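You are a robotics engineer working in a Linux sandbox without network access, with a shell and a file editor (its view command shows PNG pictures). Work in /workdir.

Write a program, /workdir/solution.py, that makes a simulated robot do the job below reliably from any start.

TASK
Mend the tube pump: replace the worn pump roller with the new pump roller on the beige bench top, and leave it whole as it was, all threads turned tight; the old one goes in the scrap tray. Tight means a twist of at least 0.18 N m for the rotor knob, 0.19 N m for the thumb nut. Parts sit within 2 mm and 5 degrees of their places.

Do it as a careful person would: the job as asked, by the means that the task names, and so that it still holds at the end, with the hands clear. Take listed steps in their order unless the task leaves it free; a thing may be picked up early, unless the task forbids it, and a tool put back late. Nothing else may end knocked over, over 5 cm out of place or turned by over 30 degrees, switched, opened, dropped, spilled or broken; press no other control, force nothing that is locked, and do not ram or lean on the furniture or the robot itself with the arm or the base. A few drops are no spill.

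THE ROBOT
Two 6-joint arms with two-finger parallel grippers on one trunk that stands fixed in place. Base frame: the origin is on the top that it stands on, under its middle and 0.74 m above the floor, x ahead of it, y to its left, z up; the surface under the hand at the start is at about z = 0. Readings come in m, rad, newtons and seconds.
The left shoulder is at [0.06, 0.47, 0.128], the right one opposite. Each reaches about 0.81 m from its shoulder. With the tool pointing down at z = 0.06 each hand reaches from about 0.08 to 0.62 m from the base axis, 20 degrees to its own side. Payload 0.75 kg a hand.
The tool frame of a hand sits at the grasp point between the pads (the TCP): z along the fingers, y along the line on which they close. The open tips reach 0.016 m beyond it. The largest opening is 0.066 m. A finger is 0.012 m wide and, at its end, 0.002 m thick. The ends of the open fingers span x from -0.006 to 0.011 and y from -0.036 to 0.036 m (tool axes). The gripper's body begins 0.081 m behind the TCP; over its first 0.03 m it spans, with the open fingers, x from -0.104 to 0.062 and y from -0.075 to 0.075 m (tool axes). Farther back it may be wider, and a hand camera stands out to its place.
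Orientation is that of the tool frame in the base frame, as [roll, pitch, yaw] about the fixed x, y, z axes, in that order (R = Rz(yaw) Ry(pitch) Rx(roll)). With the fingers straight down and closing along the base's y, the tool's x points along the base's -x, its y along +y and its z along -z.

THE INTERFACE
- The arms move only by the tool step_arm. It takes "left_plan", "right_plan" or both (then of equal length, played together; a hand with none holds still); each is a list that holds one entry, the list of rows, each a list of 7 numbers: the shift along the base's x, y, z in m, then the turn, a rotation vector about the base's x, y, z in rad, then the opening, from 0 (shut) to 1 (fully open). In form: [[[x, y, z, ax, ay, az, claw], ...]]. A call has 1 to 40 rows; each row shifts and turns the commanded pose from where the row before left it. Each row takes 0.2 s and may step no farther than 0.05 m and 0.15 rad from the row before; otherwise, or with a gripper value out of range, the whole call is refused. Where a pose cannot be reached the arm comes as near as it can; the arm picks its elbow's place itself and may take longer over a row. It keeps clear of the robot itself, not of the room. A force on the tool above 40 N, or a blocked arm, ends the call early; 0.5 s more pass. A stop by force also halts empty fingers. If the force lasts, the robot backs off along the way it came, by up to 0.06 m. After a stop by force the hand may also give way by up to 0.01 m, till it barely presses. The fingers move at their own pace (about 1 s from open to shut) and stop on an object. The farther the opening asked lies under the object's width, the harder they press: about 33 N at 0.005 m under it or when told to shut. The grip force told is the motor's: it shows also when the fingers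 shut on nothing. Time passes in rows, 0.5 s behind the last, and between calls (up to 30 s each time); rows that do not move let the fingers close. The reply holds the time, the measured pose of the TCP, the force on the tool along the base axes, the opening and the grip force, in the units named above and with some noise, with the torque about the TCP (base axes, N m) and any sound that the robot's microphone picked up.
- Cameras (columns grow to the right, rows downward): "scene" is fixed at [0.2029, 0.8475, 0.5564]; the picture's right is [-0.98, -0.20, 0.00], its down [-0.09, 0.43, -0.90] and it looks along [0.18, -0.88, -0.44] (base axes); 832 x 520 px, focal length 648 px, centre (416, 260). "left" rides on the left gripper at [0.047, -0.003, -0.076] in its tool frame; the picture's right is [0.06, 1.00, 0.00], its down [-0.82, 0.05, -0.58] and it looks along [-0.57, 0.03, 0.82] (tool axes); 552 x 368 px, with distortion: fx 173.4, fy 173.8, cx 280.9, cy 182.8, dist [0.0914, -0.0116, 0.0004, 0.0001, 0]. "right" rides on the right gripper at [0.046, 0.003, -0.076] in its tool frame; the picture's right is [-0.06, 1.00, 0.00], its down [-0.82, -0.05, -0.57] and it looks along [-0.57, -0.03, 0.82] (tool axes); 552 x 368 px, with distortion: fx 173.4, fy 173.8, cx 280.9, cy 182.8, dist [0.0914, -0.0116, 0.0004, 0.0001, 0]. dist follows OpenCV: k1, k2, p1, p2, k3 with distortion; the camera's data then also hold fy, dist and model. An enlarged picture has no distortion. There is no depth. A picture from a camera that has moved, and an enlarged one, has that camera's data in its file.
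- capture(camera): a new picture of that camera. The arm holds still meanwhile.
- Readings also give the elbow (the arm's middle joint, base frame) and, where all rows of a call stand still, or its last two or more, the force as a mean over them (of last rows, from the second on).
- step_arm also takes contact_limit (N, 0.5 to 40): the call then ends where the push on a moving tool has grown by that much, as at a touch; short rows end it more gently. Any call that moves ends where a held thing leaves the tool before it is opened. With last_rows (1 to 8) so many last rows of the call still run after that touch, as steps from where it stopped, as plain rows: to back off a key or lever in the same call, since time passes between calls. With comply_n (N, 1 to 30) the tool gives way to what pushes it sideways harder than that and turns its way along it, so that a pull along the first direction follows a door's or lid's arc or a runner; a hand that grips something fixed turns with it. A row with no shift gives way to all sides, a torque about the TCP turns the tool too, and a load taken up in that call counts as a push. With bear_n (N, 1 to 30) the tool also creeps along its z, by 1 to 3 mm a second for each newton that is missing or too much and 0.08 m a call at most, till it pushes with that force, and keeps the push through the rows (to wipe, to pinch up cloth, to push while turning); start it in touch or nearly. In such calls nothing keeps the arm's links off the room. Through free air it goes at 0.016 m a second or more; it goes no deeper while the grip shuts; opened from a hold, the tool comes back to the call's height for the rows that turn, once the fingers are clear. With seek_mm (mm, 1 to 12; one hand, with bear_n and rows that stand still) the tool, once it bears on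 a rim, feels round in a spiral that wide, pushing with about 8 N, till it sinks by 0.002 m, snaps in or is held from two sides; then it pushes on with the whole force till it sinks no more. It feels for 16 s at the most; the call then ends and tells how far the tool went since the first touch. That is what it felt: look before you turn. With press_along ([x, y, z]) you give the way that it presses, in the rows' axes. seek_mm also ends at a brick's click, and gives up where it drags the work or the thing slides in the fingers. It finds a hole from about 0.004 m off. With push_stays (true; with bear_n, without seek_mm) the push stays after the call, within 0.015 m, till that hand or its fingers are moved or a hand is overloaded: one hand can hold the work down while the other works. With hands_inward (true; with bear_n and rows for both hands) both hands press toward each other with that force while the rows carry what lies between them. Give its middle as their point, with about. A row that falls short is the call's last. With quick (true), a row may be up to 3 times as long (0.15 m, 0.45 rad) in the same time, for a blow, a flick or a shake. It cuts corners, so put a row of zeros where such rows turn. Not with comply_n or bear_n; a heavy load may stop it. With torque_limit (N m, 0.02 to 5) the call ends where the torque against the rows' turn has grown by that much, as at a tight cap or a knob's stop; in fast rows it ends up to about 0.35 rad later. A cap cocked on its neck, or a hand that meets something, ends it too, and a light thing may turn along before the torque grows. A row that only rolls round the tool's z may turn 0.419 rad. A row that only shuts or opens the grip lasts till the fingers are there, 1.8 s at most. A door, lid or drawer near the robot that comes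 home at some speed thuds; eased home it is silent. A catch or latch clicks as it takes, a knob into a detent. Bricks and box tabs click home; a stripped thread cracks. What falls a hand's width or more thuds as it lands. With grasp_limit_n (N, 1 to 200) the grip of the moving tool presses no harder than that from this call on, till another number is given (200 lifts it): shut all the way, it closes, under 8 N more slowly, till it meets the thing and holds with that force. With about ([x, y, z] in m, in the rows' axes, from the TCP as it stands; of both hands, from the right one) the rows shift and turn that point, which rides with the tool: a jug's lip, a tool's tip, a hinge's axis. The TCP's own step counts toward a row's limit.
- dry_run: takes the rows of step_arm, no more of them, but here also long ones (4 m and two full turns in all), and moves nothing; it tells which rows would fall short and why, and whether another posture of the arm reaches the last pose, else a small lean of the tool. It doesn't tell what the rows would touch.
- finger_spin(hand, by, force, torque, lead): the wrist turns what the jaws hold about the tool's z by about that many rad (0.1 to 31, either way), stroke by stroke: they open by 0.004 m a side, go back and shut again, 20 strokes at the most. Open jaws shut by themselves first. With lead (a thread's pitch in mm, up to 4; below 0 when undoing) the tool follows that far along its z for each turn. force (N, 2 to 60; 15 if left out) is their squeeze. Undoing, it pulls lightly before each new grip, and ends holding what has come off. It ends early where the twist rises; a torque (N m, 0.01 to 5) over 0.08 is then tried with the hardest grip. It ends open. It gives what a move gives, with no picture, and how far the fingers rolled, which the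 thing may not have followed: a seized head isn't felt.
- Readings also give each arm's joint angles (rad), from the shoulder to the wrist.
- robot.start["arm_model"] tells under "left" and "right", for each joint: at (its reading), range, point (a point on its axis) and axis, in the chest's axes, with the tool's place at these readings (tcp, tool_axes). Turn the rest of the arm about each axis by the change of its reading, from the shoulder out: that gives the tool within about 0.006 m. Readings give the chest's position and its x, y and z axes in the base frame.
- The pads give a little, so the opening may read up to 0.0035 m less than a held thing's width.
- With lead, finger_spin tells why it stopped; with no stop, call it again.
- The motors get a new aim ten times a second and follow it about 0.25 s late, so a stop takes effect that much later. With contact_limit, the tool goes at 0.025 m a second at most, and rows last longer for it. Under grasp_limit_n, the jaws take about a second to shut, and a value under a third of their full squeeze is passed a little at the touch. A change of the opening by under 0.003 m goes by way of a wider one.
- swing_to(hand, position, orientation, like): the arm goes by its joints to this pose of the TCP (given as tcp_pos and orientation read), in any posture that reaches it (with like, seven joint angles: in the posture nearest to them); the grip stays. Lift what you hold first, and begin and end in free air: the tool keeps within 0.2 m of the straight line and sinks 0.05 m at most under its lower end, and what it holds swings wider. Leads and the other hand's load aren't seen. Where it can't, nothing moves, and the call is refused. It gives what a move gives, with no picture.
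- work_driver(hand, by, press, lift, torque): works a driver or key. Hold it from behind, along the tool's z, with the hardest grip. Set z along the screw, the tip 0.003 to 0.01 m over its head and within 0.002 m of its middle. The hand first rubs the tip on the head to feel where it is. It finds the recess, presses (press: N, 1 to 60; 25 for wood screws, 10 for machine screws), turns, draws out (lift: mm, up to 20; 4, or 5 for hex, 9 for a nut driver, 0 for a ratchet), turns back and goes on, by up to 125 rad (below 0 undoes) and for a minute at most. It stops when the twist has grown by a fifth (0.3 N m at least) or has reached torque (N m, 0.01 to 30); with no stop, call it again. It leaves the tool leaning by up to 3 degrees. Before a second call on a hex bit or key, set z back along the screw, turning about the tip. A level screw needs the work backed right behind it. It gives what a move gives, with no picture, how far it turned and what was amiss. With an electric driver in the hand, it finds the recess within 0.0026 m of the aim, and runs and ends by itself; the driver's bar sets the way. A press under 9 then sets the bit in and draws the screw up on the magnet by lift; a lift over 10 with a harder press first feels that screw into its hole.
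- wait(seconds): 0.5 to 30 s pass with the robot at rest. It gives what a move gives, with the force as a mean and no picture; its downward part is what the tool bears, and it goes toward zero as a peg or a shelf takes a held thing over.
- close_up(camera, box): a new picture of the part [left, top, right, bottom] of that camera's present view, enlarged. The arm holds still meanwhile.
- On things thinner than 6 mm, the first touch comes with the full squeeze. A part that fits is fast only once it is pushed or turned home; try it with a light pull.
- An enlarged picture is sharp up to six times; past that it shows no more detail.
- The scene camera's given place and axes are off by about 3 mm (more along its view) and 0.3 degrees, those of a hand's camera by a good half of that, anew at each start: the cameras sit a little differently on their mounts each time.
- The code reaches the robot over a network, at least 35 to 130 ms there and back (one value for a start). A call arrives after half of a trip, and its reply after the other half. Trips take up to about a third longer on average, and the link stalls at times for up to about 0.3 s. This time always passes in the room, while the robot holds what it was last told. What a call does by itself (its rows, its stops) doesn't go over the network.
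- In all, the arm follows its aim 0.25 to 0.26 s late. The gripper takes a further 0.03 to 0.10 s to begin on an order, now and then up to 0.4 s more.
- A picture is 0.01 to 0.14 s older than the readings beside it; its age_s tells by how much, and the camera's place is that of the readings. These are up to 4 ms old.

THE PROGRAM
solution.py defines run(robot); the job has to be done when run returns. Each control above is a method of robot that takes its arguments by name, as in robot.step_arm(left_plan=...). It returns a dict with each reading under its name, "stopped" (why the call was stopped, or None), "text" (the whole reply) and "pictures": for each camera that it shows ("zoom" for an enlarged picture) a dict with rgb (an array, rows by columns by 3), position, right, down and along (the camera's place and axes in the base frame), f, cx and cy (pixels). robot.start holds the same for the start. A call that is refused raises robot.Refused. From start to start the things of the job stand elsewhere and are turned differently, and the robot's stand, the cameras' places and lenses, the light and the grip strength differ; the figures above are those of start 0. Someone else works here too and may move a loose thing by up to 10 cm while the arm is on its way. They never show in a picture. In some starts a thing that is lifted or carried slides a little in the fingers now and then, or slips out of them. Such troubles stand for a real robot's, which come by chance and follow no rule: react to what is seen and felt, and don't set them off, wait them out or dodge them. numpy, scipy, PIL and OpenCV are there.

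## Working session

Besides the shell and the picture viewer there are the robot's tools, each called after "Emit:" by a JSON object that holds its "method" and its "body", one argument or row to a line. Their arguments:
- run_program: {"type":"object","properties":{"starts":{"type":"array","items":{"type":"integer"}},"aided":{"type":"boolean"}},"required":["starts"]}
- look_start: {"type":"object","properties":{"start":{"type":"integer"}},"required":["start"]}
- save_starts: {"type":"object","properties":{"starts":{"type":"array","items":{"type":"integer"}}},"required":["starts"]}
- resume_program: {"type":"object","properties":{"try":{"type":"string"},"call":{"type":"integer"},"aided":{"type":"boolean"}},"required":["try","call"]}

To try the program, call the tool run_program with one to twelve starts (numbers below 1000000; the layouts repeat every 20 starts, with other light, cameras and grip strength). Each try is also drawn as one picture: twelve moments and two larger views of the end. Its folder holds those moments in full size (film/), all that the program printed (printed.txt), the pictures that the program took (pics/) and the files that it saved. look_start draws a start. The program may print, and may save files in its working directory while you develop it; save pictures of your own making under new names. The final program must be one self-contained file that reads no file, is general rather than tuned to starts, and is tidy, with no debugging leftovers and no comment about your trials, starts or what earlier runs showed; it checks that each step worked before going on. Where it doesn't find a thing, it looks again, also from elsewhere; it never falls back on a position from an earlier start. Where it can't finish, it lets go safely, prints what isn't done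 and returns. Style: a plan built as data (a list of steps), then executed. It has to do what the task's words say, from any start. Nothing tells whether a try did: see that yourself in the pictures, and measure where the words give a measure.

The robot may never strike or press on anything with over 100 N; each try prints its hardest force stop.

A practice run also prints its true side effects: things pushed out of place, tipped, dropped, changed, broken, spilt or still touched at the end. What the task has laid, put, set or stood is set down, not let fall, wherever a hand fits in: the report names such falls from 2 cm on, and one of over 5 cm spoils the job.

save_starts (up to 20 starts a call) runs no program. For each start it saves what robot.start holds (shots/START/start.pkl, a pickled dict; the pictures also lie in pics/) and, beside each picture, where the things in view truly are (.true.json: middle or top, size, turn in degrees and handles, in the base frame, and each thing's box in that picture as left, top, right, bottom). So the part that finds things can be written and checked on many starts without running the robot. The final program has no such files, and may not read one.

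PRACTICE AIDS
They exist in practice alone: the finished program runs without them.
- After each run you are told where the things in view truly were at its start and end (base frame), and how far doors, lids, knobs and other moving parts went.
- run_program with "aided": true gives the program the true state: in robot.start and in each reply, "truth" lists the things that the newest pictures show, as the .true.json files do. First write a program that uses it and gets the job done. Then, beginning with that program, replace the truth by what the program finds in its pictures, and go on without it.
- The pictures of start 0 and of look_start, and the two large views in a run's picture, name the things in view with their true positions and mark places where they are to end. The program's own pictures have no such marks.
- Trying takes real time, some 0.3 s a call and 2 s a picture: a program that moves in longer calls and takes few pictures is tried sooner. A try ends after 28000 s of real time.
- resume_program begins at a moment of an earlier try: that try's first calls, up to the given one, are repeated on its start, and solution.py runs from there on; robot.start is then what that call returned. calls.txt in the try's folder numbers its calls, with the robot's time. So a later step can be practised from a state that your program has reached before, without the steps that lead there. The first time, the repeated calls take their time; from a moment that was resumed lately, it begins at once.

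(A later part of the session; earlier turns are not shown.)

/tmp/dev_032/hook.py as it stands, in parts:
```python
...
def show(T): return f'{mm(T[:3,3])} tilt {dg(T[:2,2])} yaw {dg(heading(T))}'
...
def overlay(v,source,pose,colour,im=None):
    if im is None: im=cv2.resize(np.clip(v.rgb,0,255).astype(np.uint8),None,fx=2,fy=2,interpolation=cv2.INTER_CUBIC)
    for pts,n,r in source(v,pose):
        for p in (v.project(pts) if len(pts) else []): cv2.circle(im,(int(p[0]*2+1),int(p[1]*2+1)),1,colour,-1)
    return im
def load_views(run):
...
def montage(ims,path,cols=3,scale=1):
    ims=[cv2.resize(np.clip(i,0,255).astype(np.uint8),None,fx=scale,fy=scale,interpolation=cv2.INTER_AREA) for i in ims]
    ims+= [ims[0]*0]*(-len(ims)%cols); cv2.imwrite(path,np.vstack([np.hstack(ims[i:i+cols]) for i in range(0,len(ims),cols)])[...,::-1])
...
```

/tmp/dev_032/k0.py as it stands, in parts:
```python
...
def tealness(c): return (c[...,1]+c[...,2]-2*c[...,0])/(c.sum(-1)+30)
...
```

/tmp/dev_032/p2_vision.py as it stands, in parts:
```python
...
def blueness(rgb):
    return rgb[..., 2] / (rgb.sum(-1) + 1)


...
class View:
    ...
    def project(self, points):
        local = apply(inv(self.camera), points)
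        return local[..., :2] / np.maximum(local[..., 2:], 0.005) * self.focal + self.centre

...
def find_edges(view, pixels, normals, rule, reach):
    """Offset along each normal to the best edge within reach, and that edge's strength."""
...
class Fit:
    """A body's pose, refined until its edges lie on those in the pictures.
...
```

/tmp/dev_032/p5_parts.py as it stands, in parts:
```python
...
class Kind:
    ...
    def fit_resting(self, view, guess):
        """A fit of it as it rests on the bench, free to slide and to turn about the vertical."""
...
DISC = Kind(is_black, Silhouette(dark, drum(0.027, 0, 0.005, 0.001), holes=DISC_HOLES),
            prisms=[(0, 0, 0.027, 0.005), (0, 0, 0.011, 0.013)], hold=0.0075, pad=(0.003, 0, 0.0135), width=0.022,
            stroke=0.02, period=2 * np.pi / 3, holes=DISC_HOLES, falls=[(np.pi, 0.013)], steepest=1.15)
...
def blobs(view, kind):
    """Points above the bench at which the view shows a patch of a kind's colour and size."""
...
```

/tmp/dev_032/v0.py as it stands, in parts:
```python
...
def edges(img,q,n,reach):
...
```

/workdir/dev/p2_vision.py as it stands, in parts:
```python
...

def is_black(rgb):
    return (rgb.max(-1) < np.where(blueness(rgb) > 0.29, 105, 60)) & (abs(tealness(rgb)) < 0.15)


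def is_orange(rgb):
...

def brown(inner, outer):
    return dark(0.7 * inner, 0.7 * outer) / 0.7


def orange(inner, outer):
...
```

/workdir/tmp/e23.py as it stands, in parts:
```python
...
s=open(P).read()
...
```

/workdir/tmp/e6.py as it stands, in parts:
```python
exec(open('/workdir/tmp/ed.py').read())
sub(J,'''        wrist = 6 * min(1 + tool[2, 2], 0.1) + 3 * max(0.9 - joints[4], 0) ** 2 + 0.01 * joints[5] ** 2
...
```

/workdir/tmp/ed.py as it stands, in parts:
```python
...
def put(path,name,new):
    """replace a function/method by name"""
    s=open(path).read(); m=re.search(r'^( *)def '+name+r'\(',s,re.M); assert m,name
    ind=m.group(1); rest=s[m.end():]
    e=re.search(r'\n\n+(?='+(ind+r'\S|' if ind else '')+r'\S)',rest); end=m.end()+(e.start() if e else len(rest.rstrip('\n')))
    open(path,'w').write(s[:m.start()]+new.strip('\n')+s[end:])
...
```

```bash
cd /workdir; sed -n 1,400p dev/p6_job.py
```

```text
# ---------------------------------------------------------------- the job

LOOKOUT = 0.32        # a height above all that stands on the bench
HOME = 0.0028         # a part that rests lower than this above its seat is taken to be on it
TIGHT = 0.33          # the twist to be read, of which the joint's friction takes up to 0.1 N m
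AIMS = [(0, 0), (0, 0), (0.001, 0), (-0.001, 0), (0, 0.001), (0, -0.001)]


class Job:
    """What is known of the bench and the parts, and the steps that change it."""

    def __init__(self, robot):
        readings = dict(robot.start)
        self.arms = [Arm(robot, readings, side) for side in ("right", "left")]
        self.pump = self.tray = self.room = self.holder = None
        self.rounds, self.rng = 0, np.random.default_rng(0)
        front = upright(0, -0.0185, 0.076)
        self.parts = {part.name: part for part in (
            Part("left nut", NUT, upright(-0.05, 0, 0.112)), Part("right nut", NUT, upright(0.05, 0, 0.112)),
            Part("guard", GUARD, upright(0, 0, 0.107)), Part("knob", KNOB, upright(0, 0, 0.112)),
            Part("disc", DISC, upright(0, 0, 0.099)), Part("worn roller", WORN_ROLLER, front),
            Part("left roller", ROLLER, upright(-0.016, 0.00925, 0.076)), Part("right roller", ROLLER, upright(0.016, 0.00925, 0.076)),
            Part("new roller", ROLLER, front, "lost", np.eye(4)))}

    # -- looking round

    def look_round(self):
        """Calibrate both arms, find the pump, the tray and the loose parts, and map the bench."""
        self.rounds += 1
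        shots = [(arm, shot) for arm in self.arms for shot in self.survey(arm)]
        found = [(match, fit) for match, fits in (find_pump(arm.develop(shot)) for arm, shot in shots) for fit in fits]
        self.calibrate_at(max(found, key=lambda option: option[0] * option[1].count)[1].pose)
        views = [arm.develop(shot) for arm, shot in shots]
        match, self.tray = max(map(find_tray, views), key=lambda option: option[0])
        if match < 0.5:
            raise Trouble("the scrap tray was not found")
        bare = np.any([bare_bench(view) for view in views], axis=0)
        for part in self.parts.values():
            if part.place not in ("seat", "tray"):
                self.find(part, views)
        self.map_bench(bare)

    def survey(self, arm):
        """Shots of the bench from above; each round takes them from other places."""
        self.make_way_for(arm)
        arm.claw = 1.0
        arm.travel(at_height(arm.pose, LOOKOUT), arm.home)
        if not arm.trued:
            arm.calibrate_mount()
        shots, side = [], (0.24, 0.18, 0.13)[self.rounds % 3]
        for x in (0.38, 0.28, 0.18, 0.08):
            arm.travel(pointing_down((x, arm.sign * side, LOOKOUT)))
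            shots.append(arm.shoot())
        arm.calibrate_colours(shots)
        return shots

    def calibrate_at(self, pump):
        """Look at the pump from close by with both arms, for its place and their joint offsets."""
        looks, pump = [], upright(*pump[:2, 3], 0, heading(pump))
        for arm in self.arms[::-1]:
            self.make_way_for(arm)
            for x, y, z, yaw in ((0.07, -0.04, 0.22, 0), (0.06, -0.03, 0.2, 0.4)):
                tool = pointing_down(apply(pump, (-arm.sign * x, y, z)), heading(pump) + np.pi / 2 + arm.sign * yaw)
                arm.travel(at_height(tool, arm.pose[2, 3]), tool)
                view = arm.look(apply(pump, PLATE), 35)
                looks.append((arm, view, sorted(find_pump(view)[1], key=lambda fit: -fit.pose[:, 0] @ pump[:, 0])))
        way_round = np.argmax(np.sum([[fit.count for fit in fits] for *_, fits in looks], axis=0))
        looks = [(arm, view, fits[way_round]) for arm, view, fits in looks]
        if min(fit.count for *_, fit in looks) < 100:
            raise Trouble("the pump was not found")
        self.pump = calibrate_joints(looks)

    def candidates(self, part, views):
        """Points at which the views show something like the part, those with most sightings first."""
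        places = []
        for view in views:
            view.hide(apply(self.pump, PUMP_HULL), 3)
            places += blobs(view, part.kind)
        taken = [(np.zeros(3), 0.07)] + [(arm.shoulder, 0.12) for arm in self.arms]
        taken += [(other.kind.middle(other.pose), 0.02) for other in self.parts.values()
                  if other.place in ("bench", "tray") and other is not part]
        places = np.reshape([place for place in places if abs(place[1]) < 0.56
                             and all(norm((place - middle)[:2]) > radius for middle, radius in taken)], (-1, 3))
        found = []
        while len(places):
            near = norm(places[:, None] - places, axis=-1) < 0.025
            group = near[np.argmax(near.sum(1) - 10 * norm(places[:, :2] - part.pose[:2, 3], axis=1))]
            found.append(np.median(places[group], axis=0))
            places = places[~group]
        return found

    def find(self, part, views):
        """Look from above at each place where the part may be, then search round them, and last of all try its seat."""
        last, places = part.pose, self.candidates(part, views)[:3]
        known = [last[:3, 3], self.pump[:3, 3]] * bool(last[:2, 3].any())
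        for place in places + known[:1]:
            arm = self.nearest_arm(place)
            way = (place - arm.shoulder)[:2]
            arm.travel(at_height(arm.pose, LOOKOUT), pointing_down((*place[:2] - way / 4, LOOKOUT), np.arctan2(way[1], way[0])))
            guess = upright(*place[:2], self.ground(place), heading(last))
            if self.sight(arm, part, guess, 0.03, 0.7 if part.kind is GUARD else 0.55):
                return
        part.place, searched = "lost", []
        for place in known + places[:2]:
            if all(norm((place - other)[:2]) > 0.06 for other in searched):
                searched.append(place)
                if self.search(part, place):
                    return
        if norm(between(last, self.pump @ part.seat)[0][:2]) < 0.06:
            part.place, part.proud = "seat", part.kind.stroke * part.kind.threaded
            _, arm, grip = self.best_grip(part)
            self.hover(arm, self.pose_of(part) @ grip)
            self.is_home(arm, part)

    def nearest_arm(self, place):
        """The arm nearest to a place, with the other out of its way."""
        arm = min(self.arms, key=lambda arm: norm((place - arm.shoulder)[:2]))
        self.make_way_for(arm)
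        return arm

    def views_of(self, place):
        """Views of a place from four sides, their cameras set right by the pump where it shows."""
        views = []
        for yaw in (1.3, 0.45, -0.45, -1.3):
            tool = upright(*place[:2], 0, yaw) @ pointing_down((-0.07, 0, LOOKOUT))
            arm = self.nearest_arm(tool[:3, 3])
            arm.travel(at_height(arm.pose, LOOKOUT), tool)
            view = arm.look(apply(upright(*place[:2]), drum(0.115, 0.02, 0.13)), 0)
            fit = fit_pump(view, self.pump)
            if fit.count > 60:
                view.camera = self.pump @ inv(fit.pose) @ view.camera
            views.append(view)
        return views

    def search(self, part, place):
        """Whether the part is found near a place, lying anyhow and on anything; if so, its pose is noted."""
        kind, steps = part.kind, np.arange(-0.12, 0.12, CELL)
        points = np.stack(np.meshgrid(place[0] + steps, place[1] + steps, np.arange(CELL, 0.19, CELL)), -1).reshape(-1, 3)
        rivals = [other.kind.middle(self.pose_of(other)) for other in self.parts.values()
                  if other is not part and other.place != "lost" and other.kind.colour is kind.colour]
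        pose = kind.search(self.views_of(place), points, self.obstacles(part), np.reshape(rivals, (-1, 3)), self.rng)
        if pose is not None:
            part.place, part.pose = "astray", pose
            shift = between(self.pump @ part.seat, pose)[0]
            if kind.threaded and norm(shift[:2]) < 0.004 and shift[2] < kind.stroke + 0.004 and tilt(pose) < 0.2:
                part.place, part.proud = "seat", shift[2]
        return pose is not None

    def sight(self, arm, part, guess, margin, enough=0.55):
        """Whether enough of the part's outline is seen on the bench about where it is guessed; if so, its pose is noted."""
        kind, view = part.kind, arm.look(part.kind.bounds(guess, margin))
        fits = [kind.fit_resting(view, guess)]
        if fits[0].share < 0.85:
            fits += [kind.fit_resting(view, pose) for place in self.candidates(part, [copy.deepcopy(view)])[:2]
                     for pose in kind.guesses(view, place, self.ground(place), heading(guess))]
        fit = max(fits, key=lambda fit: fit.share + 0.05 * (fit is fits[0]) + 0.05 * (tilt(fit.pose) < FALLEN))
        if fit.share > enough:
            part.place, part.pose = "bench", fit.pose
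            if kind.holes:
                part.kind = DISC_BY_RIM if part.fallen else DISC
        return fit.share > enough

    def in_tray(self, point):
        return outside(point, self.tray, TRAY_HALF) < 0

    def ground(self, point):
        return TRAY_FLOOR * self.in_tray(point)

    def map_bench(self, bare):
        """For each cell of the bench, the distance to the nearest thing that is not part of the job."""
        free = cv2.morphologyEx(bare.astype(np.uint8), cv2.MORPH_OPEN, np.ones((3, 3)))
        for pose, half, radius, _ in self.obstacles():
            free |= outside(CELLS, pose, half) < radius + 0.016
        free |= self.in_tray(CELLS)
        self.room = CELL * (cv2.distanceTransform(free, cv2.DIST_L2, 5) - cv2.distanceTransform(1 - free, cv2.DIST_L2, 5))

    def room_at(self, points):
        return sample(self.room, (points[:, 1::-1] - CELLS[0, 0, ::-1]) / CELL)

    def pose_of(self, part):
        if part.place == "seat":
            return shifted(self.pump @ part.seat, UP * np.clip(part.proud, 0, part.kind.stroke))
        return part.pose

    def obstacles(self, ignore=None):
        """The things of the job as upright prisms: pose, half sides, radius of the corners, top."""
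        prisms = [(self.pump @ frame((x, y, 0)), half, radius, top) for x, y, half, radius, top in PUMP_PRISMS]
        for axis, side in ((0, -1), (0, 1), (1, -1), (1, 1)):
            wall = np.eye(2)[axis] * TRAY_HALF
            prisms.append((self.tray @ upright(*side * wall), TRAY_HALF - wall, 0.002, TRAY_RIM))
        for part in self.parts.values():
            if part is not ignore and part.untidy:
                middle, points = part.kind.middle(part.pose), part.kind.bounds(part.pose)
                prisms.append((frame(middle), (0, 0), norm((points - middle)[:, :2], axis=1).max(), points[:, 2].max()))
            elif part is not ignore and part.place in ("seat", "bench"):
                pose = self.pose_of(part)
                prisms += [(pose, (x, y), radius, pose[2, 3] + top) for x, y, radius, top in part.kind.prisms]
        return prisms

    def refit_pump(self, arm):
        view = arm.look(apply(self.pump, PLATE))
        if self.holder and self.holder[1].kind is not GUARD:
            view.hide(self.holder[1].kind.bounds(view.tool @ self.holder[1].pose))
        fit = fit_pump(view, self.pump)
        if fit.count < 70:
            raise Trouble("the pump is not where it was")
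        self.pump = fit.pose
        return view

    def refit_held(self, arm, part):
        """See whether the part has moved in the fingers."""
        self.check_grip(arm, part)
        view = arm.look(part.kind.bounds(arm.pose @ part.pose, 0.006))
        fit = part.kind.fit_held(view, view.tool @ part.pose)
        if fit.share > 0.35:
            part.pose = inv(view.tool) @ fit.pose

    def check_grip(self, arm, part):
        if not -0.006 < arm.gap - part.kind.width < 0.002:
            raise Trouble(f"the {part.name} is not between the fingers")

    def clutter_at(self, arm, part, spot, is_ground):
        """The cells round a spot that don't look like its ground, as seen past the held part."""
        view = arm.look(part.kind.bounds(spot, 0.03))
        view.hide(part.kind.bounds(view.tool @ part.pose, 0.003))
        colours, seen = from_above(view, self.ground(spot[:2, 3]))
        return CELLS[seen & ~is_ground(colours) & (norm(CELLS - spot[:2, 3], axis=-1) < part.kind.radius + 0.016)]

    def is_home(self, arm, part):
        """Whether the part is seen where it is thought to be on the pump; if it is not seen at all, it counts as lost."""
        view, kind = self.refit_pump(arm), part.kind
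        fit = Fit([view], kind.edges, self.pose_of(part), [0.002, 0.002, 0.004, 0.01, 0.01, 0], (8, 5, 3, 2))
        shift = between(self.pose_of(part), fit.pose)[0]
        if fit.share < 0.25:
            part.place, part.pose = "lost", self.pump @ part.seat
        elif norm(shift) > 0.004:
            part.proud += shift[2]
        return fit.share >= 0.25 and norm(shift) <= 0.004

    # -- choosing and going

    def strain(self, arm, tool, part, lift, margin):
        """How awkward a pose of the hand is: near things, leant, or at the end of the arm's reach."""
        stretch = arm.stretch(shifted(tool, UP * lift))
        if stretch > REACH + (0.02 if part.kind.threaded and tool[2, 3] > 0.1 else 0.002) or tool[2, 2] > -0.5:
            return np.inf
        joints = arm.solve(arm.within_reach(tool) if stretch > REACH else tool)
        if joints is None or joints[2] > 2.47 or joints[4] < 0.5 or abs(joints[5]) > FULL_STROKE:
            return np.inf
        hand = hand_points(part.kind.width + part.kind.play)
        points, forearm = apply(tool, hand), np.linspace(arm.shoulder, apply(tool, (0, 0, -WRIST)), 30)
        gaps = list(clearances(points, self.obstacles(part)).min(1))
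        gaps.append(np.min(np.where(hand[:, 2] > -0.03, 0.01 + 5 * points[:, 2], 2 * points[:, 2] - 0.015)))
        gaps.append(min(norm(points[:, :2], axis=1).min() - 0.05, norm(forearm[:, :2], axis=1).min() - 0.09))
        clash = (min(*gaps, 0) / 0.003) ** 2
        gaps.append(np.min(self.room_at(points) + np.maximum(points[:, 2] - 0.03, 0) / 3))
        crowding = np.sum(np.maximum(1 - np.array(gaps) / margin, 0) ** 2)
        tried = sum(norm(shift[:2]) < 0.04 and norm(turn) < 0.5 for shift, turn in (between(tool, end) for end in arm.dead_ends))
        wrist = 6 * min(1 + tool[2, 2], 0.1) + 8 * tool[2, 1] ** 2 + 3 * max(0.9 - joints[4], 0) ** 2 + 0.01 * joints[5] ** 2
        return clash + crowding + 2 * tried + wrist + 0.2 * stretch + 0.6 * (max(stretch - 0.55, 0) / 0.05) ** 2

    def strains(self, arm, part, pose, grips):
        """The strain of each grip on the part at this pose. On the pump, the camera is best at the front."""
        tools = [pose @ grip for grip in grips]
        if pose[2, 3] < 0.05:
            return np.array([self.strain(arm, tool, part, 0.01, 0.02) for tool in tools])
        lift = max(part.kind.stroke + 0.005 - (pose[2, 3] - part.seat[2, 3]), 0.005)
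        return np.array([self.strain(arm, tool, part, lift, 0.005)
                         + 0.15 * (1 - np.sin(facing(tool) - heading(self.pump))) for tool in tools])

    def best_grip(self, part, goal=None):
        """The strain, the arm and the grip that suit the part where it is and where it is to go."""
        leans = (0,) if part.kind.threaded and not part.untidy else (0, 0.25, -0.25)
        if part.fallen:
            leans = np.outer((1, -1), tilt(part.pose) - np.array([0, 0.3, 0.45, 0.65, 0.71, 0.77, 0.84])).ravel()
        options = []
        for arm in self.arms:
            for lean in leans:
                grips = [part.kind.grip(yaw, lean) for yaw in YAWS]
                strains = self.strains(arm, part, self.pose_of(part), grips)
                if part.fallen:
                    rest = next(self.free_places(arm, part)) @ part.kind.rest(inv(grips[0]))
                    strains += self.turned_strains(arm, part, rest, grips[0]).min() + 2.5 * tilt(rest)
                elif goal is not None:
                    there = self.strains(arm, part, goal, grips)
                    strains += there if part.kind.period else there.min()
                options.append((strains.min(), arm, grips[strains.argmin()]))
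        return min(options, key=lambda option: option[0])

    def turned_strains(self, arm, part, pose, grip):
        """The strain of a grip on the part at this pose, for each of its turns about the vertical."""
        return self.strains(arm, part, pose, [inv(pose) @ swivelled(pose, yaw) @ grip for yaw in YAWS])

    def easiest_turn(self, arm, part, goal):
        """The goal of a held part, turned as suits the hand best, and the strain of that.

        Where it is to lie, there must also be room for the leaning hand that then stands it up.
        """
        strains = self.turned_strains(arm, part, goal, inv(part.pose))
        if tilt(goal) > FALLEN:
            tool = pointing_down(apply(goal, UP * part.kind.hold) + UP * 0.015, np.arctan2(goal[1, 2], goal[0, 2]), -0.7)
            strains += np.min([self.turned_strains(one, part, goal, inv(goal) @ tool) for one in self.arms], axis=0)
        return swivelled(goal, YAWS[strains.argmin()]), strains.min()

    def free_places(self, arm, part, shared=False):
        """The best places on free bench near the pump for this arm or, if shared, for both.

        The way from the part's seat had better not lead over other things.
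        """
        cells = CELLS[::2, ::2].reshape(-1, 2)
        room = np.min([self.room_at(cells)] + [outside(cells, pose, half) - radius for pose, half, radius, _ in self.obstacles(part)], axis=0)
        room = np.min([room, norm(cells, axis=1) - 0.1, outside(cells, self.tray, TRAY_HALF), 0.48 - abs(cells[:, 1])], axis=0)
        out = np.max([norm(cells - one.shoulder[:2], axis=1) for one in (self.arms if shared else [arm])], axis=0)
        way = np.linspace((self.pump @ part.seat)[:2, 3], cells, 12)
        beside = [outside(way, self.tray, TRAY_HALF)] + [norm(way - other.pose[:2, 3], axis=-1) - other.kind.radius
                                                         for other in self.parts.values() if other.place == "bench" and other is not part]
        merit = np.minimum(room - part.kind.radius, 0.06) - 0.15 * norm(cells - self.pump[:2, 3], axis=1)
        merit -= 0.6 * np.clip(part.kind.radius + 0.01 - np.min(beside, axis=(0, 1)), 0, 0.04)
        merit -= np.maximum(out - 0.53, 0) * 5 if shared else 0.3 * np.maximum(abs(out - 0.34) - 0.08, 0)
        for _ in range(8):
            cell = cells[merit.argmax()]
            yield upright(*cell)
            merit[norm(cells - cell, axis=1) < 0.04] = -1

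    def parking_spot(self, arm, part, shared):
        """A pose on free bench that the arm can bring the held part to."""
        options = []
        for place in self.free_places(arm, part, shared):
            options.append(self.easiest_turn(arm, part, place @ part.kind.rest(part.pose)))
            if options[-1][1] < 1.5:
                break
        spot, strain = min(options, key=lambda option: option[1])
        if strain > 8:
            raise Trouble(f"there is no room for the {part.name}")
        return spot

    def make_way_for(self, arm):
        for other in self.arms:
            if other is not arm and norm(between(other.pose, other.home)[0]) > 0.04:
                other.travel(at_height(other.pose, LOOKOUT), other.home)

    def hover(self, arm, tool):
        """Go up, across and to rest above a pose, with the fingers and their load clear of the pump."""
        self.make_way_for(arm)
        here, hang = arm.pose, 0.016
        if self.holder:
            load = self.holder[1].kind.bounds(self.holder[1].pose)
            hang = max(hang, *(-np.min(load @ pose[2, :3]) for pose in (here, tool)))
        level = max(top for *_, top in self.obstacles()) + hang + 0.02
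        room = self.room_at(np.linspace(here[:3, 3], tool[:3, 3], 20)).min() - 0.12 * (max(here[2, 2], tool[2, 2]) > -0.9)
        crossing = np.clip(0.28 - 3 * room, level, LOOKOUT)
        arm.travel(at_height(here, max(crossing, here[2, 3])), at_height(tool, crossing), at_height(tool, level))
        arm.anchor()

    # -- handling

    def descend(self, arm, part, tool, height, pace=0.03):
        """Go to this height above a grip; where the part is not in its usual place, ready to stop at a touch."""
        arm.travel(shifted(tool, UP * height), pace=pace, **({"contact_limit": 18} if part.untidy else {}))

    def close_in(self, arm, part, grip):
        """Go to just above a stray part, and correct its pose by what is seen of it from there."""
        self.descend(arm, part, part.pose @ grip, part.kind.height - part.kind.hold + 0.03)
        fit = part.kind.fit_resting(arm.look(part.kind.bounds(part.pose, 0.012)), part.pose)
        if fit.share > 0.4 and norm(between(part.pose, fit.pose)[0]) < 0.008:
            part.pose = fit.pose

    def home_in(self, arm, part, grip):
        """Sight a loose part, then again from just above it, until it is seen to stay where it is.

        The leaning hand that comes for a fallen part sees it only from close by.
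        """
        for attempt in range(int(part.fallen), 5):
            before = part.pose
            if attempt:
                self.descend(arm, part, before @ grip, part.kind.height - part.kind.hold + 0.03)
            if not self.sight(arm, part, before, 0.012):
                break
            shift, turn = between(before, part.pose)
            if norm(shift) > 0.02 or norm(turn) > FALLEN:
                raise Moved()
            if attempt and norm(shift) < 0.003:
                return
        raise Trouble(f"the {part.name} is not where it was")

    def true_up(self, arm, part):
        """Correct the camera's place on the hand, so that a part on the pump is seen to stand still as the wrist rolls."""
        turns, places = [], []
        for wound in (-2.1, 0, 2.1):
            arm.roll_to(wound)
            turns.append(self.refit_pump(arm).tool[:2, :2])
            places.append(apply(self.pose_of(part), UP * part.kind.hold)[:2])
        error = np.linalg.lstsq(np.vstack(turns - np.mean(turns, 0)), np.ravel(places - np.mean(places, 0)), rcond=None)[0]
        if norm(error) < 0.004:
            arm.mount, arm.trued = shifted(arm.mount, (*-error, 0)), True

    def approach(self, part, goal=None):
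        """Bring the open fingers round the part. Returns the arm and the pose at which it grips."""
        kind, on_pump = part.kind, part.place == "seat"
```

```bash
cd /workdir; sed -n 400,750p dev/p6_job.py
```

```text
        kind, on_pump = part.kind, part.place == "seat"
        strain, arm, grip = self.best_grip(part, goal) if part.place != "lost" else (np.inf, None, None)
        if strain > 20:
            raise Trouble(f"the {part.name} was not found within reach")
        self.make_way_for(arm)
        arm.claw = min(1.0, (kind.width + (0.02 if part.place == "bench" else kind.play)) / WIDEST)
        self.hover(arm, self.pose_of(part) @ grip)
        if on_pump and kind.threaded and not arm.trued:
            self.true_up(arm, part)
            arm.travel(at_height(self.pose_of(part) @ grip, arm.pose[2, 3]))
        if on_pump:
            self.refit_pump(arm)
        elif part.place == "astray":
            self.close_in(arm, part, grip)
        else:
            self.home_in(arm, part, grip)
        tool, above = self.pose_of(part) @ grip, kind.height - kind.hold + 0.02 - kind.pad[2]
        self.descend(arm, part, tool, above)
        arm.settle(shifted(tool, UP * above), kind.pad, 0.002, 0.005)
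        self.descend(arm, part, tool, 0.003, pace=0.01)
        return arm, tool

    def close_on(self, arm, part, force):
        arm.set_gap(0, grasp_limit_n=force)
        self.check_grip(arm, part)

    def centre(self, arm, part, slack, slack_z):
        """Bring the open fingers back to the middle of a threaded part."""
        pose = self.pose_of(part)
        tool = pose @ part.kind.grip(facing(inv(pose) @ arm.pose))
        miss = between(arm.pose, tool)[0]
        if norm(miss[:2]) < 0.012:
            miss = arm.settle(tool, part.kind.pad, slack, slack_z, tries=9)
        if norm(miss[:2]) > slack + 0.002 or abs(miss[2]) > 2 * slack_z:
            raise Trouble(f"the hand has strayed from the {part.name}")

    def regrip(self, arm, part, wound, force):
        """Let go of a threaded part, see whether the pump has moved, wind the wrist and take hold again."""
        if arm.gap < part.kind.width + part.kind.play / 2:
            arm.set_gap(part.kind.width + part.kind.play)
            self.refit_pump(arm)
        self.centre(arm, part, 0.002, 0.006)
        arm.roll_to(wound)
        self.centre(arm, part, 0.0009, 0.004)
        self.close_on(arm, part, force)

    def turn(self, arm, part, angle, **options):
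        """Turn the gripped part on its thread. False if that was cut short."""
        start = arm.wound
        through = arm.roll(angle, rise=-angle * PITCH / (2 * np.pi), **options)
        part.proud -= (arm.wound - start) * PITCH / (2 * np.pi)
        return through

    def comes_up(self, arm):
        """Whether a light pull lifts what the hand holds; if not, the pull is taken back."""
        start, pulled = arm.pose[2, 3], 0.0
        while pulled < 0.024 and arm.force[2] > -6:
            arm.nudge(UP * 0.002)
            pulled += 0.002
            if arm.pose[2, 3] > start + 0.003:
                return True
        arm.nudge(-UP * min(pulled, 0.006))
        return False

    def unscrew(self, arm, part):
        """Turn the part off its thread stroke by stroke; a light pull tells when it is free."""
        for _ in range(12):
            self.regrip(arm, part, FULL_STROKE, 11 if part.proud > PITCH / 2 else 25)
            self.turn(arm, part, -FULL_STROKE - arm.wound)
            held = inv(arm.pose) @ self.pose_of(part)
            if part.proud > part.kind.stroke - 2 * PITCH and self.comes_up(arm):
                return held
        raise Trouble(f"the {part.name} does not come off")

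    def pick(self, part, goal=None):
        """Take the part from its seat or from the bench. Returns the arm that holds it."""
        arm, tool = self.approach(part, goal)
        if part.place == "seat" and part.kind.threaded:
            held = self.unscrew(arm, part)
            self.close_on(arm, part, 25)
        else:
            arm.settle(tool, part.kind.pad, slack_z=0.0022, slack_yaw=0.02)
            self.close_on(arm, part, 25)
            held = inv(arm.pose) @ self.pose_of(part)
            if part.place == "astray" and not self.comes_up(arm):
                raise Trouble(f"the {part.name} is caught")
        part.place, part.pose = "hand", shifted(held, (0, -apply(held, (0, 0, part.kind.hold))[1], 0))
        self.holder = (arm, part)
        arm.travel(shifted(arm.pose, UP * (part.kind.stroke + 0.014)), pace=0.006)
        self.refit_held(arm, part)
        return arm

    def stand_up(self, part):
        """Take a fallen or stray part, and set it down on the bench on its foot, or at least nearer to upright."""
        if part.kind.two_ended:
            lying, strain = part.pose, self.best_grip(part)[0]
            part.pose = lying @ frame(UP * part.kind.height, (0, np.pi, 0))
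            if self.best_grip(part)[0] > strain:
                part.pose = lying
        self.park(self.pick(part), part)

    def fetch(self, part, goal):
        """Pick the part, upright, for a goal; where one arm can't do both, by way of a spot that both arms reach."""
        for _ in range(9):
            with contextlib.suppress(Moved):
                if part.untidy:
                    self.stand_up(part)
                elif part.place != "lost" and self.best_grip(part, goal)[0] > 12:
                    self.park(self.pick(part), part, shared=True)
                else:
                    return self.pick(part, goal)
        raise Trouble(f"the {part.name} does not stay on its foot")

    def lower(self, arm, part, goal, entry=np.inf):
        """Step down until the held part rests on something, steering it above `entry`. Returns its height above the goal."""
        foot, owed, free = part.pose[:3, 3], 0.0, 1.0
        for _ in range(40):
            self.check_grip(arm, part)
            now = arm.pose @ part.pose
            height = now[2, 3] - goal[2, 3]
            if arm.force[2] > free + 4.5 and owed > 0.001 or owed > 0.018 or height < -0.008:
                break
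            if owed < 0.001:
                free = np.clip(arm.force[2], 1.0, free + 1)
            step = 0.004 if 0.008 < height < entry - 0.003 else 0.002
            if height < entry:
                arm.nudge(-UP * step)
            else:
                arm.nudge(*arm.correction_step(shifted(goal, UP * (height - step)) @ inv(part.pose), foot))
            owed = max(0.0, owed + step + (arm.pose @ part.pose)[2, 3] - now[2, 3])
        return height

    def let_go(self, arm, part, place):
        self.holder = None
        part.place, part.pose = place, arm.pose @ part.pose
        part.proud *= part.kind.threaded
        if arm.force[2] > 4:
            arm.nudge(UP * 0.004)
        arm.set_gap(part.kind.width + (part.kind.play if place == "seat" else 0.02))
        self.withdraw(arm, part)

    def withdraw(self, arm, part):
        arm.travel(shifted(arm.pose, UP * (part.kind.height - part.kind.hold + 0.04)), pace=0.01)

    def tip_over(self, arm, part):
        """Lead a part that stands on its rim over toward its foot, as it swivels between the pads."""
        hinge = np.cross((arm.pose @ part.pose)[:3, 2], UP)
        hinge /= norm(hinge)
        middle = part.kind.middle(arm.pose @ part.pose)
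        rim = frame(middle - UP * part.kind.radius)
        arc = [apply(rim @ frame(turn=hinge * angle), UP * part.kind.radius) for angle in np.linspace(0, 1.1, 12)]
        arm.set_gap(0, grasp_limit_n=8)
        arm.play([row for step in np.diff(arc, axis=0) for row in arm.rows(step, -0.025 * hinge)])
        return upright(*(middle + np.cross(hinge, UP) * part.kind.radius)[:2])

    def set_down(self, arm, part, spot):
        arm.travel(shifted(spot, UP * 0.04) @ inv(part.pose))
        self.refit_held(arm, part)
        above = shifted(spot, UP * 0.01) @ inv(part.pose)
        arm.travel(above, pace=0.012)
        arm.settle(above, part.pose[:3, 3], 0.002, 0.005)
        self.lower(arm, part, spot)
        shift, turn = between(spot, arm.pose @ part.pose)
        rest = shifted(swivelled(spot, turn[2]), shift * (1, 1, 0))
        if part.kind is DISC_BY_RIM and abs(spot[2, 2]) < 0.5:
            rest = self.tip_over(arm, part)
        self.let_go(arm, part, "bench")
        if not self.sight(arm, part, rest, 0.012):
            part.place = "lost"
            raise Trouble(f"the {part.name} does not stand where it was set down")

    def park(self, arm, part, shared=False):
        """Set the held part down on the bench, at a spot that is seen to be free."""
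        for _ in range(4):
            spot = self.parking_spot(arm, part, shared)
            self.hover(arm, spot @ inv(part.pose))
            clutter = self.clutter_at(arm, part, spot, is_beige)
            if len(clutter) < 8:
                return self.set_down(arm, part, spot)
            self.room = np.minimum(self.room, norm(CELLS - clutter.mean(0), axis=-1) - 0.02).astype(np.float32)
        raise Trouble(f"there is no free spot for the {part.name}")

    def touch_down(self, arm, part, goal):
        """Lower the held part on to its pins, anew if it lands off its mark. Returns its height above the goal."""
        stroke = part.kind.stroke
        for attempt in range(3):
            arm.settle(shifted(goal, UP * (stroke + 0.005)) @ inv(part.pose), part.pose[:3, 3], 0.0004, 0.003, 0.015)
            height = self.lower(arm, part, goal, stroke)
            if attempt == 2 or height < stroke - 0.003 or norm(between(arm.pose @ part.pose, goal)[0][:2]) < 0.0013:
                break
            arm.rise(0.007)
        if not part.kind.threaded and HOME < height < stroke - 0.003:
            arm.rock()
            height = self.lower(arm, part, goal)
        return height

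    def insert(self, arm, part):
        """Put the held part on its pins, or turn it on to its thread; after a miss, aim a little aside."""
        kind = part.kind
        seat = part.seat if kind.period else inv(self.pump) @ self.easiest_turn(arm, part, self.pump @ part.seat)[0]
        self.hover(arm, self.pump @ seat @ inv(part.pose))
        for aim in AIMS:
            if kind.threaded:
                arm.roll_to(-FULL_STROKE)
                seat = part.seat @ upright(0, 0, 0, heading(inv(self.pump) @ arm.pose @ part.pose))
            self.refit_pump(arm)
            self.refit_held(arm, part)
            arm.settle(shifted(self.pump @ seat, UP * (kind.stroke + 0.012)) @ inv(part.pose), part.pose[:3, 3], 0.002, 0.005)
            self.refit_pump(arm)
            self.refit_held(arm, part)
            if kind.threaded and np.pi - tilt(part.pose) > 0.12:
                raise Trouble(f"the {part.name} sits askew in the fingers")
            height = self.touch_down(arm, part, self.pump @ upright(*aim) @ seat)
            if kind.threaded:
                part.proud = kind.stroke
                self.close_on(arm, part, 11)
                self.turn(arm, part, FULL_STROKE - arm.wound)
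            if not self.comes_up(arm) if kind.threaded else height < HOME:
                return
            arm.rise(kind.stroke + 0.018 - height)
        raise Trouble(f"the {part.name} does not go on")

    def nip_up(self, arm, part):
        """Turn a part that has met its seat on in small steps. False if the twist does not come."""
        self.regrip(arm, part, 0.0, 33)
        twists = [0.0, 0.0]
        for _ in range(24):
            self.turn(arm, part, 0.05)
            twists.append(arm.twist)
            if np.mean(twists[-3:]) > TIGHT:
                return True
        return False

    def free_hands(self):
        """After a trouble: let go of what is fast, and set down what is still held."""
        if self.holder:
            arm, part = self.holder
            if arm.gap < part.kind.width - 0.006:
                self.holder, part.place, part.dropped = None, "lost", True
                part.pose = upright(*arm.pose[:2, 3], 0, heading(arm.pose @ part.pose))
            elif self.comes_up(arm):
                self.park(arm, part)
            else:
                self.let_go(arm, part, "seat")
        for arm in self.arms:
            if arm.claw == 0:
                arm.set_gap(max(arm.gap + 0.013, 0.029))
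            arm.travel(at_height(arm.pose, LOOKOUT), pace=0.015)

    # -- the steps of the plan

    def take_off(self, name):
        part = self.parts[name]
        if part.place != "bench":
            self.park(self.pick(part), part)

    def scrap(self, name):
        part, floor = self.parts[name], shifted(self.tray, UP * TRAY_FLOOR)
        if part.dropped or part.place != "bench" or not self.in_tray(part.pose[:2, 3]):
            part.dropped = False
            arm = self.fetch(part, floor)
            spot = self.easiest_turn(arm, part, floor)[0]
            self.hover(arm, spot @ inv(part.pose))
            if len(self.clutter_at(arm, part, spot, is_red)) > 12:
                raise Trouble("the scrap tray is not where it was")
            self.set_down(arm, part, spot)
        part.place = "tray"

    def put_on(self, name):
        part = self.parts[name]
        arm = self.fetch(part, self.pump @ part.seat)
        self.insert(arm, part)
        self.let_go(arm, part, "seat")
        if not self.is_home(arm, part):
            raise Trouble(f"the {part.name} is not in its place")

    def tighten(self, name):
        part = self.parts[name]
        if part.place != "seat":
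            self.put_on(name)
        arm, _ = self.approach(part)
        for _ in range(12):
            self.regrip(arm, part, -FULL_STROKE, 11)
            pace = 0.41 if part.proud > 2.2 * PITCH else 0.2
            if not self.turn(arm, part, FULL_STROKE - arm.wound, pace=pace, torque_limit=0.09) and self.nip_up(arm, part):
                arm.set_gap(part.kind.width + part.kind.play)
                self.withdraw(arm, part)
                part.proud = 0.0
                if self.is_home(arm, part):
                    return
                break
        raise Trouble(f"the {part.name} does not get tight on its seat")

    def stand_clear(self):
        for arm in self.arms:
            arm.travel(at_height(arm.pose, LOOKOUT), arm.home)


# ---------------------------------------------------------------- the plan

PLAN = [
    ("look_round",),
    ("take_off", "left nut"),
    ("take_off", "right nut"),
    ("take_off", "guard"),
    ("take_off", "knob"),
    ("take_off", "disc"),
    ("scrap", "worn roller"),
    ("put_on", "new roller"),
    ("put_on", "disc"),
    ("put_on", "knob"),
    ("tighten", "knob"),
    ("put_on", "guard"),
    ("put_on", "left nut"),
    ("tighten", "left nut"),
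    ("put_on", "right nut"),
    ("tighten", "right nut"),
    ("stand_clear",),
]
TRIES = 6


def succeeds(robot, *actions):
    """Carry out these actions; False, with a word on why, at the first that does not work."""
    try:
        for action, *arguments in actions:
            action(*arguments)
    except (Trouble, robot.Refused) as trouble:
        print(f"Trouble: {trouble}")
        return False
    return True


def execute(robot, job, plan):
    """Carry out each step; after a trouble, free the hands, look round anew and try the step again."""
    for index, (verb, *names) in enumerate(plan):
        step = (getattr(job, verb), *names)
        again = [(job.free_hands,), step] if verb == "look_round" else [(job.free_hands,), (job.look_round,), step]
        if not (succeeds(robot, step) or any(succeeds(robot, *again) for _ in range(TRIES - 1))):
            succeeds(robot, (job.free_hands,), (job.stand_clear,))
            print("Not done:", "; ".join(" ".join(left).replace("_", " ") for left in plan[index:]))
            return
    print("The pump is mended.")


def run(robot):
    execute(robot, Job(robot), PLAN)
```

```bash
cd /workdir; cat tmp/w1.py; cat tmp/ed.py; cat dev/lib.py; ls runs | tail -30; grep -n "v10[5-9] \|v11[0-2] " runs/032_start269/trace.txt | head -30
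```

```text
exec(open('/workdir/dev/lib.py').read())
import sys
KINDS=dict(nut=NUT,disc=DISC,roller=ROLLER,worn=WORN_ROLLER,knob=KNOB,guard=GUARD)
ims=[]; cache={}
for a in sys.argv[1:]:
    run,i,k=a.split(':'); run='runs/'+run.replace('_','_start')
    vs=cache.setdefault(run,None) or load_views(run); cache[run]=vs
    v=vs[int(i)]; im=cv2.resize(np.clip(v.rgb,0,255).astype(np.uint8),None,fx=2,fy=2,interpolation=cv2.INTER_CUBIC)
    cv2.putText(im,a,(10,40),0,1.3,(255,255,0),3)
    print(a,'cam',mm(v.camera[:3,3]),[(t['name'],mm(t['centre']),t['tilt']) for t in v.truth or [] if k[:3] in t['name']])
    ims.append(im)
montage(ims,'tmp/a.png',3,.5)
import re
def sub(path,old,new,n=1):
    s=open(path).read(); assert s.count(old)==n,(path,old,s.count(old)); open(path,'w').write(s.replace(old,new))
def put(path,name,new):
    """replace a function/method by name"""
    s=open(path).read(); m=re.search(r'^( *)def '+name+r'\(',s,re.M); assert m,name
    ind=m.group(1); rest=s[m.end():]
    e=re.search(r'\n\n+(?='+(ind+r'\S|' if ind else '')+r'\S)',rest); end=m.end()+(e.start() if e else len(rest.rstrip('\n')))
    open(path,'w').write(s[:m.start()]+new.strip('\n')+s[end:])
G,V,A,B,P,J=['/workdir/dev/'+n+'.py' for n in('p1_geom','p2_vision','p3_arm','p4_bench','p5_parts','p6_job')]
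import glob
for f in sorted(glob.glob('/workdir/dev/p[0-9]_*.py'))+['/workdir/dev/hook.py']: exec(compile(open(f).read(),f,'exec'))
028_start234
028_start236
028_start238
028_start239
029_start240
029_start241
029_start242
029_start243
029_start244
029_start245
029_start246
029_start247
029_start248
029_start249
029_start251
029_start253
030_start240
031_start240
032_start260
032_start261
032_start262
032_start263
032_start264
032_start265
032_start267
032_start268
032_start269
032_start272
032_start274
032_start277
330:      v105 fit_held 0.64/54 moved [-0.0, 0.0, 0.1] [0.7, 0.4, -0.0]
331:      v105 fit_held 0.52/45 moved [0.6, -1.9, 5.1] [-3.2, -0.9, 0.1]
332:      v105 fit_held 0.42/36 moved [0.6, -2.9, 8.0] [-4.4, -0.3, 0.1]
333:      v105 fit_held 0.53/46 moved [0.5, -0.7, 3.4] [-0.7, -1.6, -0.0]
334:      v105 fit_held 0.41/34 moved [0.5, -3.5, 10.8] [-6.4, 0.8, -0.0]
335:      v105 fit_held 0.55/48 moved [0.4, 0.7, 1.9] [0.8, -2.3, -0.1]
336:      v105 fit_held 0.62/52 moved [0.0, -0.0, 0.2] [0.2, 0.1, 0.0]
337:      v106 fit_pump 0.81/275 moved [-0.3, -0.2, -0.2] [0.0, -0.0, 0.1]
338:      v107 fit_held 0.88/75 moved [0.0, -0.1, 0.2] [-0.8, -0.2, 0.0]
339:      v107 fit_held 0.88/75 moved [-0.0, 0.0, -0.1] [-0.2, -0.1, 0.0]
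343:      v108 fit_pump 0.83/294 moved [0.2, 0.1, 0.1] [-0.1, -0.0, 0.0]
344:      v108 is_home 0.97/62 moved [0.1, -0.1, 0.3] [-0.1, -0.1, 0.0]
350:      v109 fit_resting 0.53/72 moved [2.5, 1.9, 3.8] [0.1, 0.1, -0.3]
```

```bash
cd /workdir; python3 tmp/w1.py 032_269:109:disc 032_264:153:disc 032_269:110:disc; sed -n 345,375p runs/032_start269/trace.txt
```

```text
032_269:109:disc cam [445.9, 150.3, 237.1] [('rotor disc', [393.0, 176.0, 7.0], 0)]
032_264:153:disc cam [188.1, 101.9, 211.8] [('rotor disc', [201.0, 166.0, 7.0], 0)]
032_269:110:disc cam [334.7, -237.6, 390.0] [('rotor disc', [393.0, 176.0, 7.0], 0)]
[483-484 t753] is_home(left new roller) True F[-0.0, -1.0, -1.0] gap 29.3
STATE put_on_new_roller call 484
===== put_on disc
[484-484 t753] best_grip(disc) 0.3815 left [0.0, 3.0, 21.0] tilt [0.0, 0.0] yaw -90.0
[484-484 t753] best_grip(disc) 0.3815 left [0.0, 3.0, 21.0] tilt [0.0, 0.0] yaw -90.0
      v109 fit_resting 0.53/72 moved [2.5, 1.9, 3.8] [0.1, 0.1, -0.3]
[486-487 t768] sight(left disc) False F[3.0, -3.0, 0.0] gap 42.1
[484-487 t768] pick(disc) RAISED Trouble the disc is not where it was
Trouble: the disc is not where it was
[487-489 t773] free_hands() 
===== look_round
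      v122 fit_resting 1.00/53 moved [-3.3, -1.0, 0.1] [0.0, -0.0, -0.0]
[521-522 t835] sight(left left nut) True F[-0.0, 2.0, -2.0] gap 66.3
[519-522 t835] find(left nut) 
      v123 fit_resting 1.00/52 moved [3.8, -3.1, 0.2] [-0.1, 0.0, -0.0]
[524-525 t841] sight(right right nut) True F[-1.0, -2.0, -2.0] gap 65.8
[522-525 t841] find(right nut) 
      v124 fit_resting 1.00/130 moved [3.2, 1.8, 0.7] [-0.0, -0.0, 0.2]
[527-528 t847] sight(left guard) True F[-1.0, 0.0, -2.0] gap 66.3
[525-528 t847] find(guard) 
      v125 fit_resting 1.00/54 moved [-2.7, -2.9, -0.2] [-0.0, -0.0, -0.0]
[529-530 t849] sight(left knob) True F[0.0, 2.0, -2.0] gap 66.3
[528-530 t849] find(knob) 
      v126 fit_resting 1.00/89 moved [1.4, 2.7, 1.3] [-0.1, -0.1, 0.1]
[531-532 t852] sight(left disc) True F[-2.0, 2.0, -2.0] gap 66.3
[530-532 t852] find(disc) 
[489-532 t852] look_round() 
STATE look_round_ call 532
===== put_on disc
[532-532 t852] best_grip(disc) 0.3206 left [0.0, 3.0, 21.0] tilt [0.0, 0.0] yaw -90.0
[532-532 t852] best_grip(disc) 0.3206 left [0.0, 3.0, 21.0] tilt [0.0, 0.0] yaw -90.0
```

View /workdir/tmp/a.png

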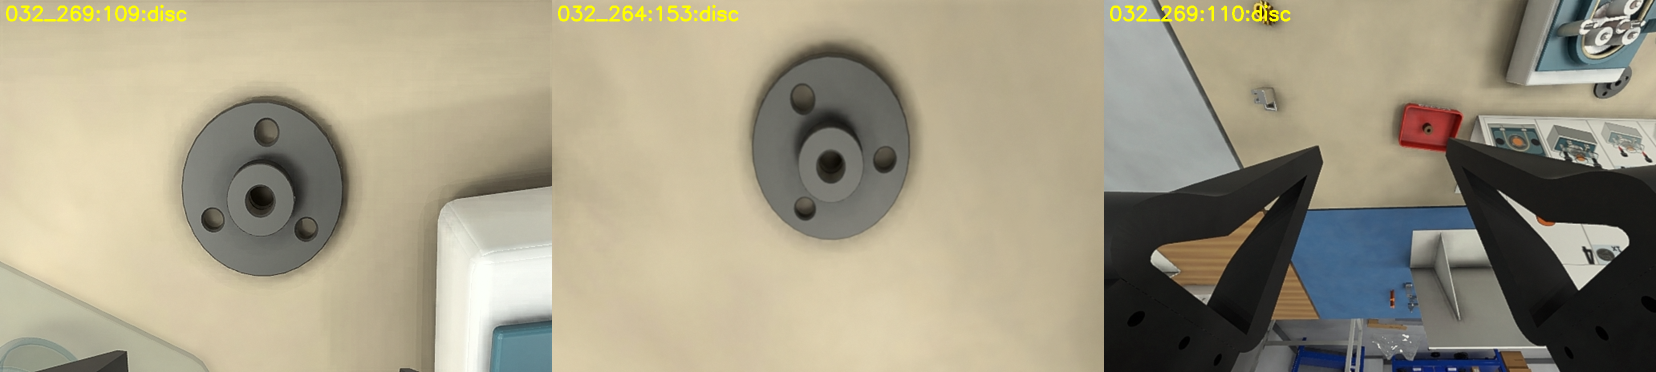

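```bash
cd /workdir; cat > tmp/e1.py <<'E'
exec(open('/workdir/tmp/ed.py').read())
put(V,'dark','''
def darker(inner, outer):
    contrast = np.maximum(outer.max(-1) - inner.max(-1), 200 * (tealness(outer) - tealness(inner)))
    return contrast * (tealness(inner) < 0.1)


def dark(inner, outer):
    """Black plastic, whose gloss may lighten it to a neutral grey."""
    return darker(inner, outer) * (inner.max(-1) < np.where(blueness(inner) > 0.305, 155, 125))
''')
put(V,'brown','''
def brown(inner, outer):
    return darker(inner, outer) * (inner.max(-1) < 178)
''')
put(V,'is_black','''
def is_black(rgb):
    return (rgb.max(-1) < np.interp(blueness(rgb), (0.285, 0.295, 0.305, 0.315), (60, 105, 105, 135))) & (abs(tealness(rgb)) < 0.15)
''')
E
python3 tmp/e1.py; cat > tmp/y1.py <<'E'
exec(open('/workdir/dev/lib.py').read())
for run,i in (('032_start269',109),('032_start264',153)):
    v=load_views('runs/'+run)[i]
    who,g,res=v.fits[0]
    yaw=0
    t=[t for t in v.truth if t['name']=='rotor disc'][0]
    f=DISC.fit_resting(v,g); print(run,f.share,f.count,show(f.pose),show(res),t['centre'],blobs(v,DISC))
E
python3 tmp/y1.py; cat tmp/w2.py
```

```text
032_start269 0.48905109489051096 67 [398.2, 170.1, 4.2] tilt [0.1, -0.1] yaw -45.4 [398.4, 170.0, 3.8] tilt [0.1, -0.1] yaw -0.3 [0.393, 0.176, 0.007] [array([0.3992, 0.1703, 0.0045])]
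032_start264 0.6214285714285714 87 [206.0, 158.3, 3.0] tilt [-0.0, -0.2] yaw 11.2 [206.0, 158.3, 2.6] tilt [-0.1, -0.2] yaw 0.7 [0.201, 0.166, 0.007] [array([0.2054, 0.1563, 0.0045])]
exec(open('/workdir/dev/lib.py').read())
import glob
for run in sorted(glob.glob('runs/032_*')):
    L=open(run+'/trace.txt').read().split('\n'); V=pickle.load(open(run+'/views.pkl','rb'))
    for i,l in enumerate(L):
        m=re.match(r'SEARCHED (.*) views (\d+) (\w+) (\w+) (\[.*\]) ([\d.]+)',l)
        if m:
            ctx=' '.join(L[i-4:i]); c=re.findall(r'climb ([-\d.]+) (\[.*?\])',ctx); s=re.findall(r'search ([\d.]+/\d+)',ctx)
            v=V[int(m[2])-1]; place,pump,_=v['search']
            tr=[t for vv in V[int(m[2])-4:int(m[2])] for t in vv['truth'] or [] if t['name']==TRUE[m[1]]]
            got=np.array(eval(c[-1][1])) if c else np.zeros(3)
            best=min(tr,key=lambda t:norm(np.array(t['centre'])*1000-got)) if tr else None
            print(run[-3:],m[1],m[3],'score',c[-1][0],'share',s[-1:],'tilt',m[6],'| off',best and round(norm(np.array(best['centre'])*1000-got)),'true tilt',best and best['tilt'],'true from place',best and mm(np.array(best['centre'])-place))
```

```bash
cd /workdir; cat > tmp/y1.py <<'E'
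exec(open('/workdir/dev/lib.py').read())
ims=[]
for run,i in (('032_start269',109),('032_start264',153)):
    v=load_views('runs/'+run)[i]
    who,g,res=v.fits[0]
    f=DISC.fit_resting(v,g); print(run,f.share,f.count,show(f.pose))
    im=overlay(v,DISC.edges,f.pose,(255,0,0))
    for pts,n,r in DISC.edges(v,f.pose):
        px=v.project(pts); o,s=find_edges(v,px,n,r,5)
        print(np.round(o[::4],1)); print(np.round(s[::4]))
        for p in px+n*o[:,None]: cv2.circle(im,(int(p[0]*2+1),int(p[1]*2+1)),1,(0,255,0),-1)
    ims.append(im[80:620,300:840])
    f=Fit([v],DISC.edges,f.pose,[.004,.004,.01,.005,.005,0],(8,6,3,2)); print(f.share,show(f.pose))
montage(ims,'tmp/a.png',2,1.5)
E
python3 tmp/y1.py
```

```text
032_start269 0.48905109489051096 67 [398.2, 170.1, 4.2] tilt [0.1, -0.1] yaw -45.4
[ 0.5  1.3  1.5 -2.5 -2.  -1.6 -0.9 -0.4  0.1  0.7  1.   1.5  1.6  1.9  1.7  2.   1.6  1.5  1.1  0.6  0.2 -0.4 -1.4 -2.2 -3.  -0.1  1.1 -0.  -5.   2.   1.7  0.9  2.   0.9]
[57. 60. 45. 53. 37. 52. 53. 60. 72. 70. 60. 58. 73. 59. 59. 73. 70. 68. 60. 69. 69. 83. 85. 76. 57. 78. 63. 50. 57. 52. 45. 48. 48. 55.]
0.6884057971014492 [398.7, 170.0, 7.2] tilt [0.1, -0.1] yaw -45.4
032_start264 0.6214285714285714 87 [206.0, 158.3, 3.0] tilt [-0.0, -0.2] yaw 11.2
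[-1.4 -0.8 -0.4 -0.4  0.1  0.1  0.5  0.6  0.8  0.9  0.9  0.4  0.1 -0.3 -0.4 -0.7 -1.  -1.1 -1.7  1.7  2.6 -3.5 -3.6  1.3  0.4  3.1  4.3  0.8  1.3  1.   0.3 -3.2 -2.5 -1.9 -1.3]
[47. 48. 46. 48. 51. 50. 48. 46. 53. 52. 51. 61. 64. 65. 61. 60. 60. 63. 53. 41. 45. 38. 36. 36. 38. 37. 41. 36. 37. 29. 32. 33. 39. 45. 52.]
0.6071428571428571 [206.0, 157.9, 4.3] tilt [-0.0, -0.2] yaw 11.2
```

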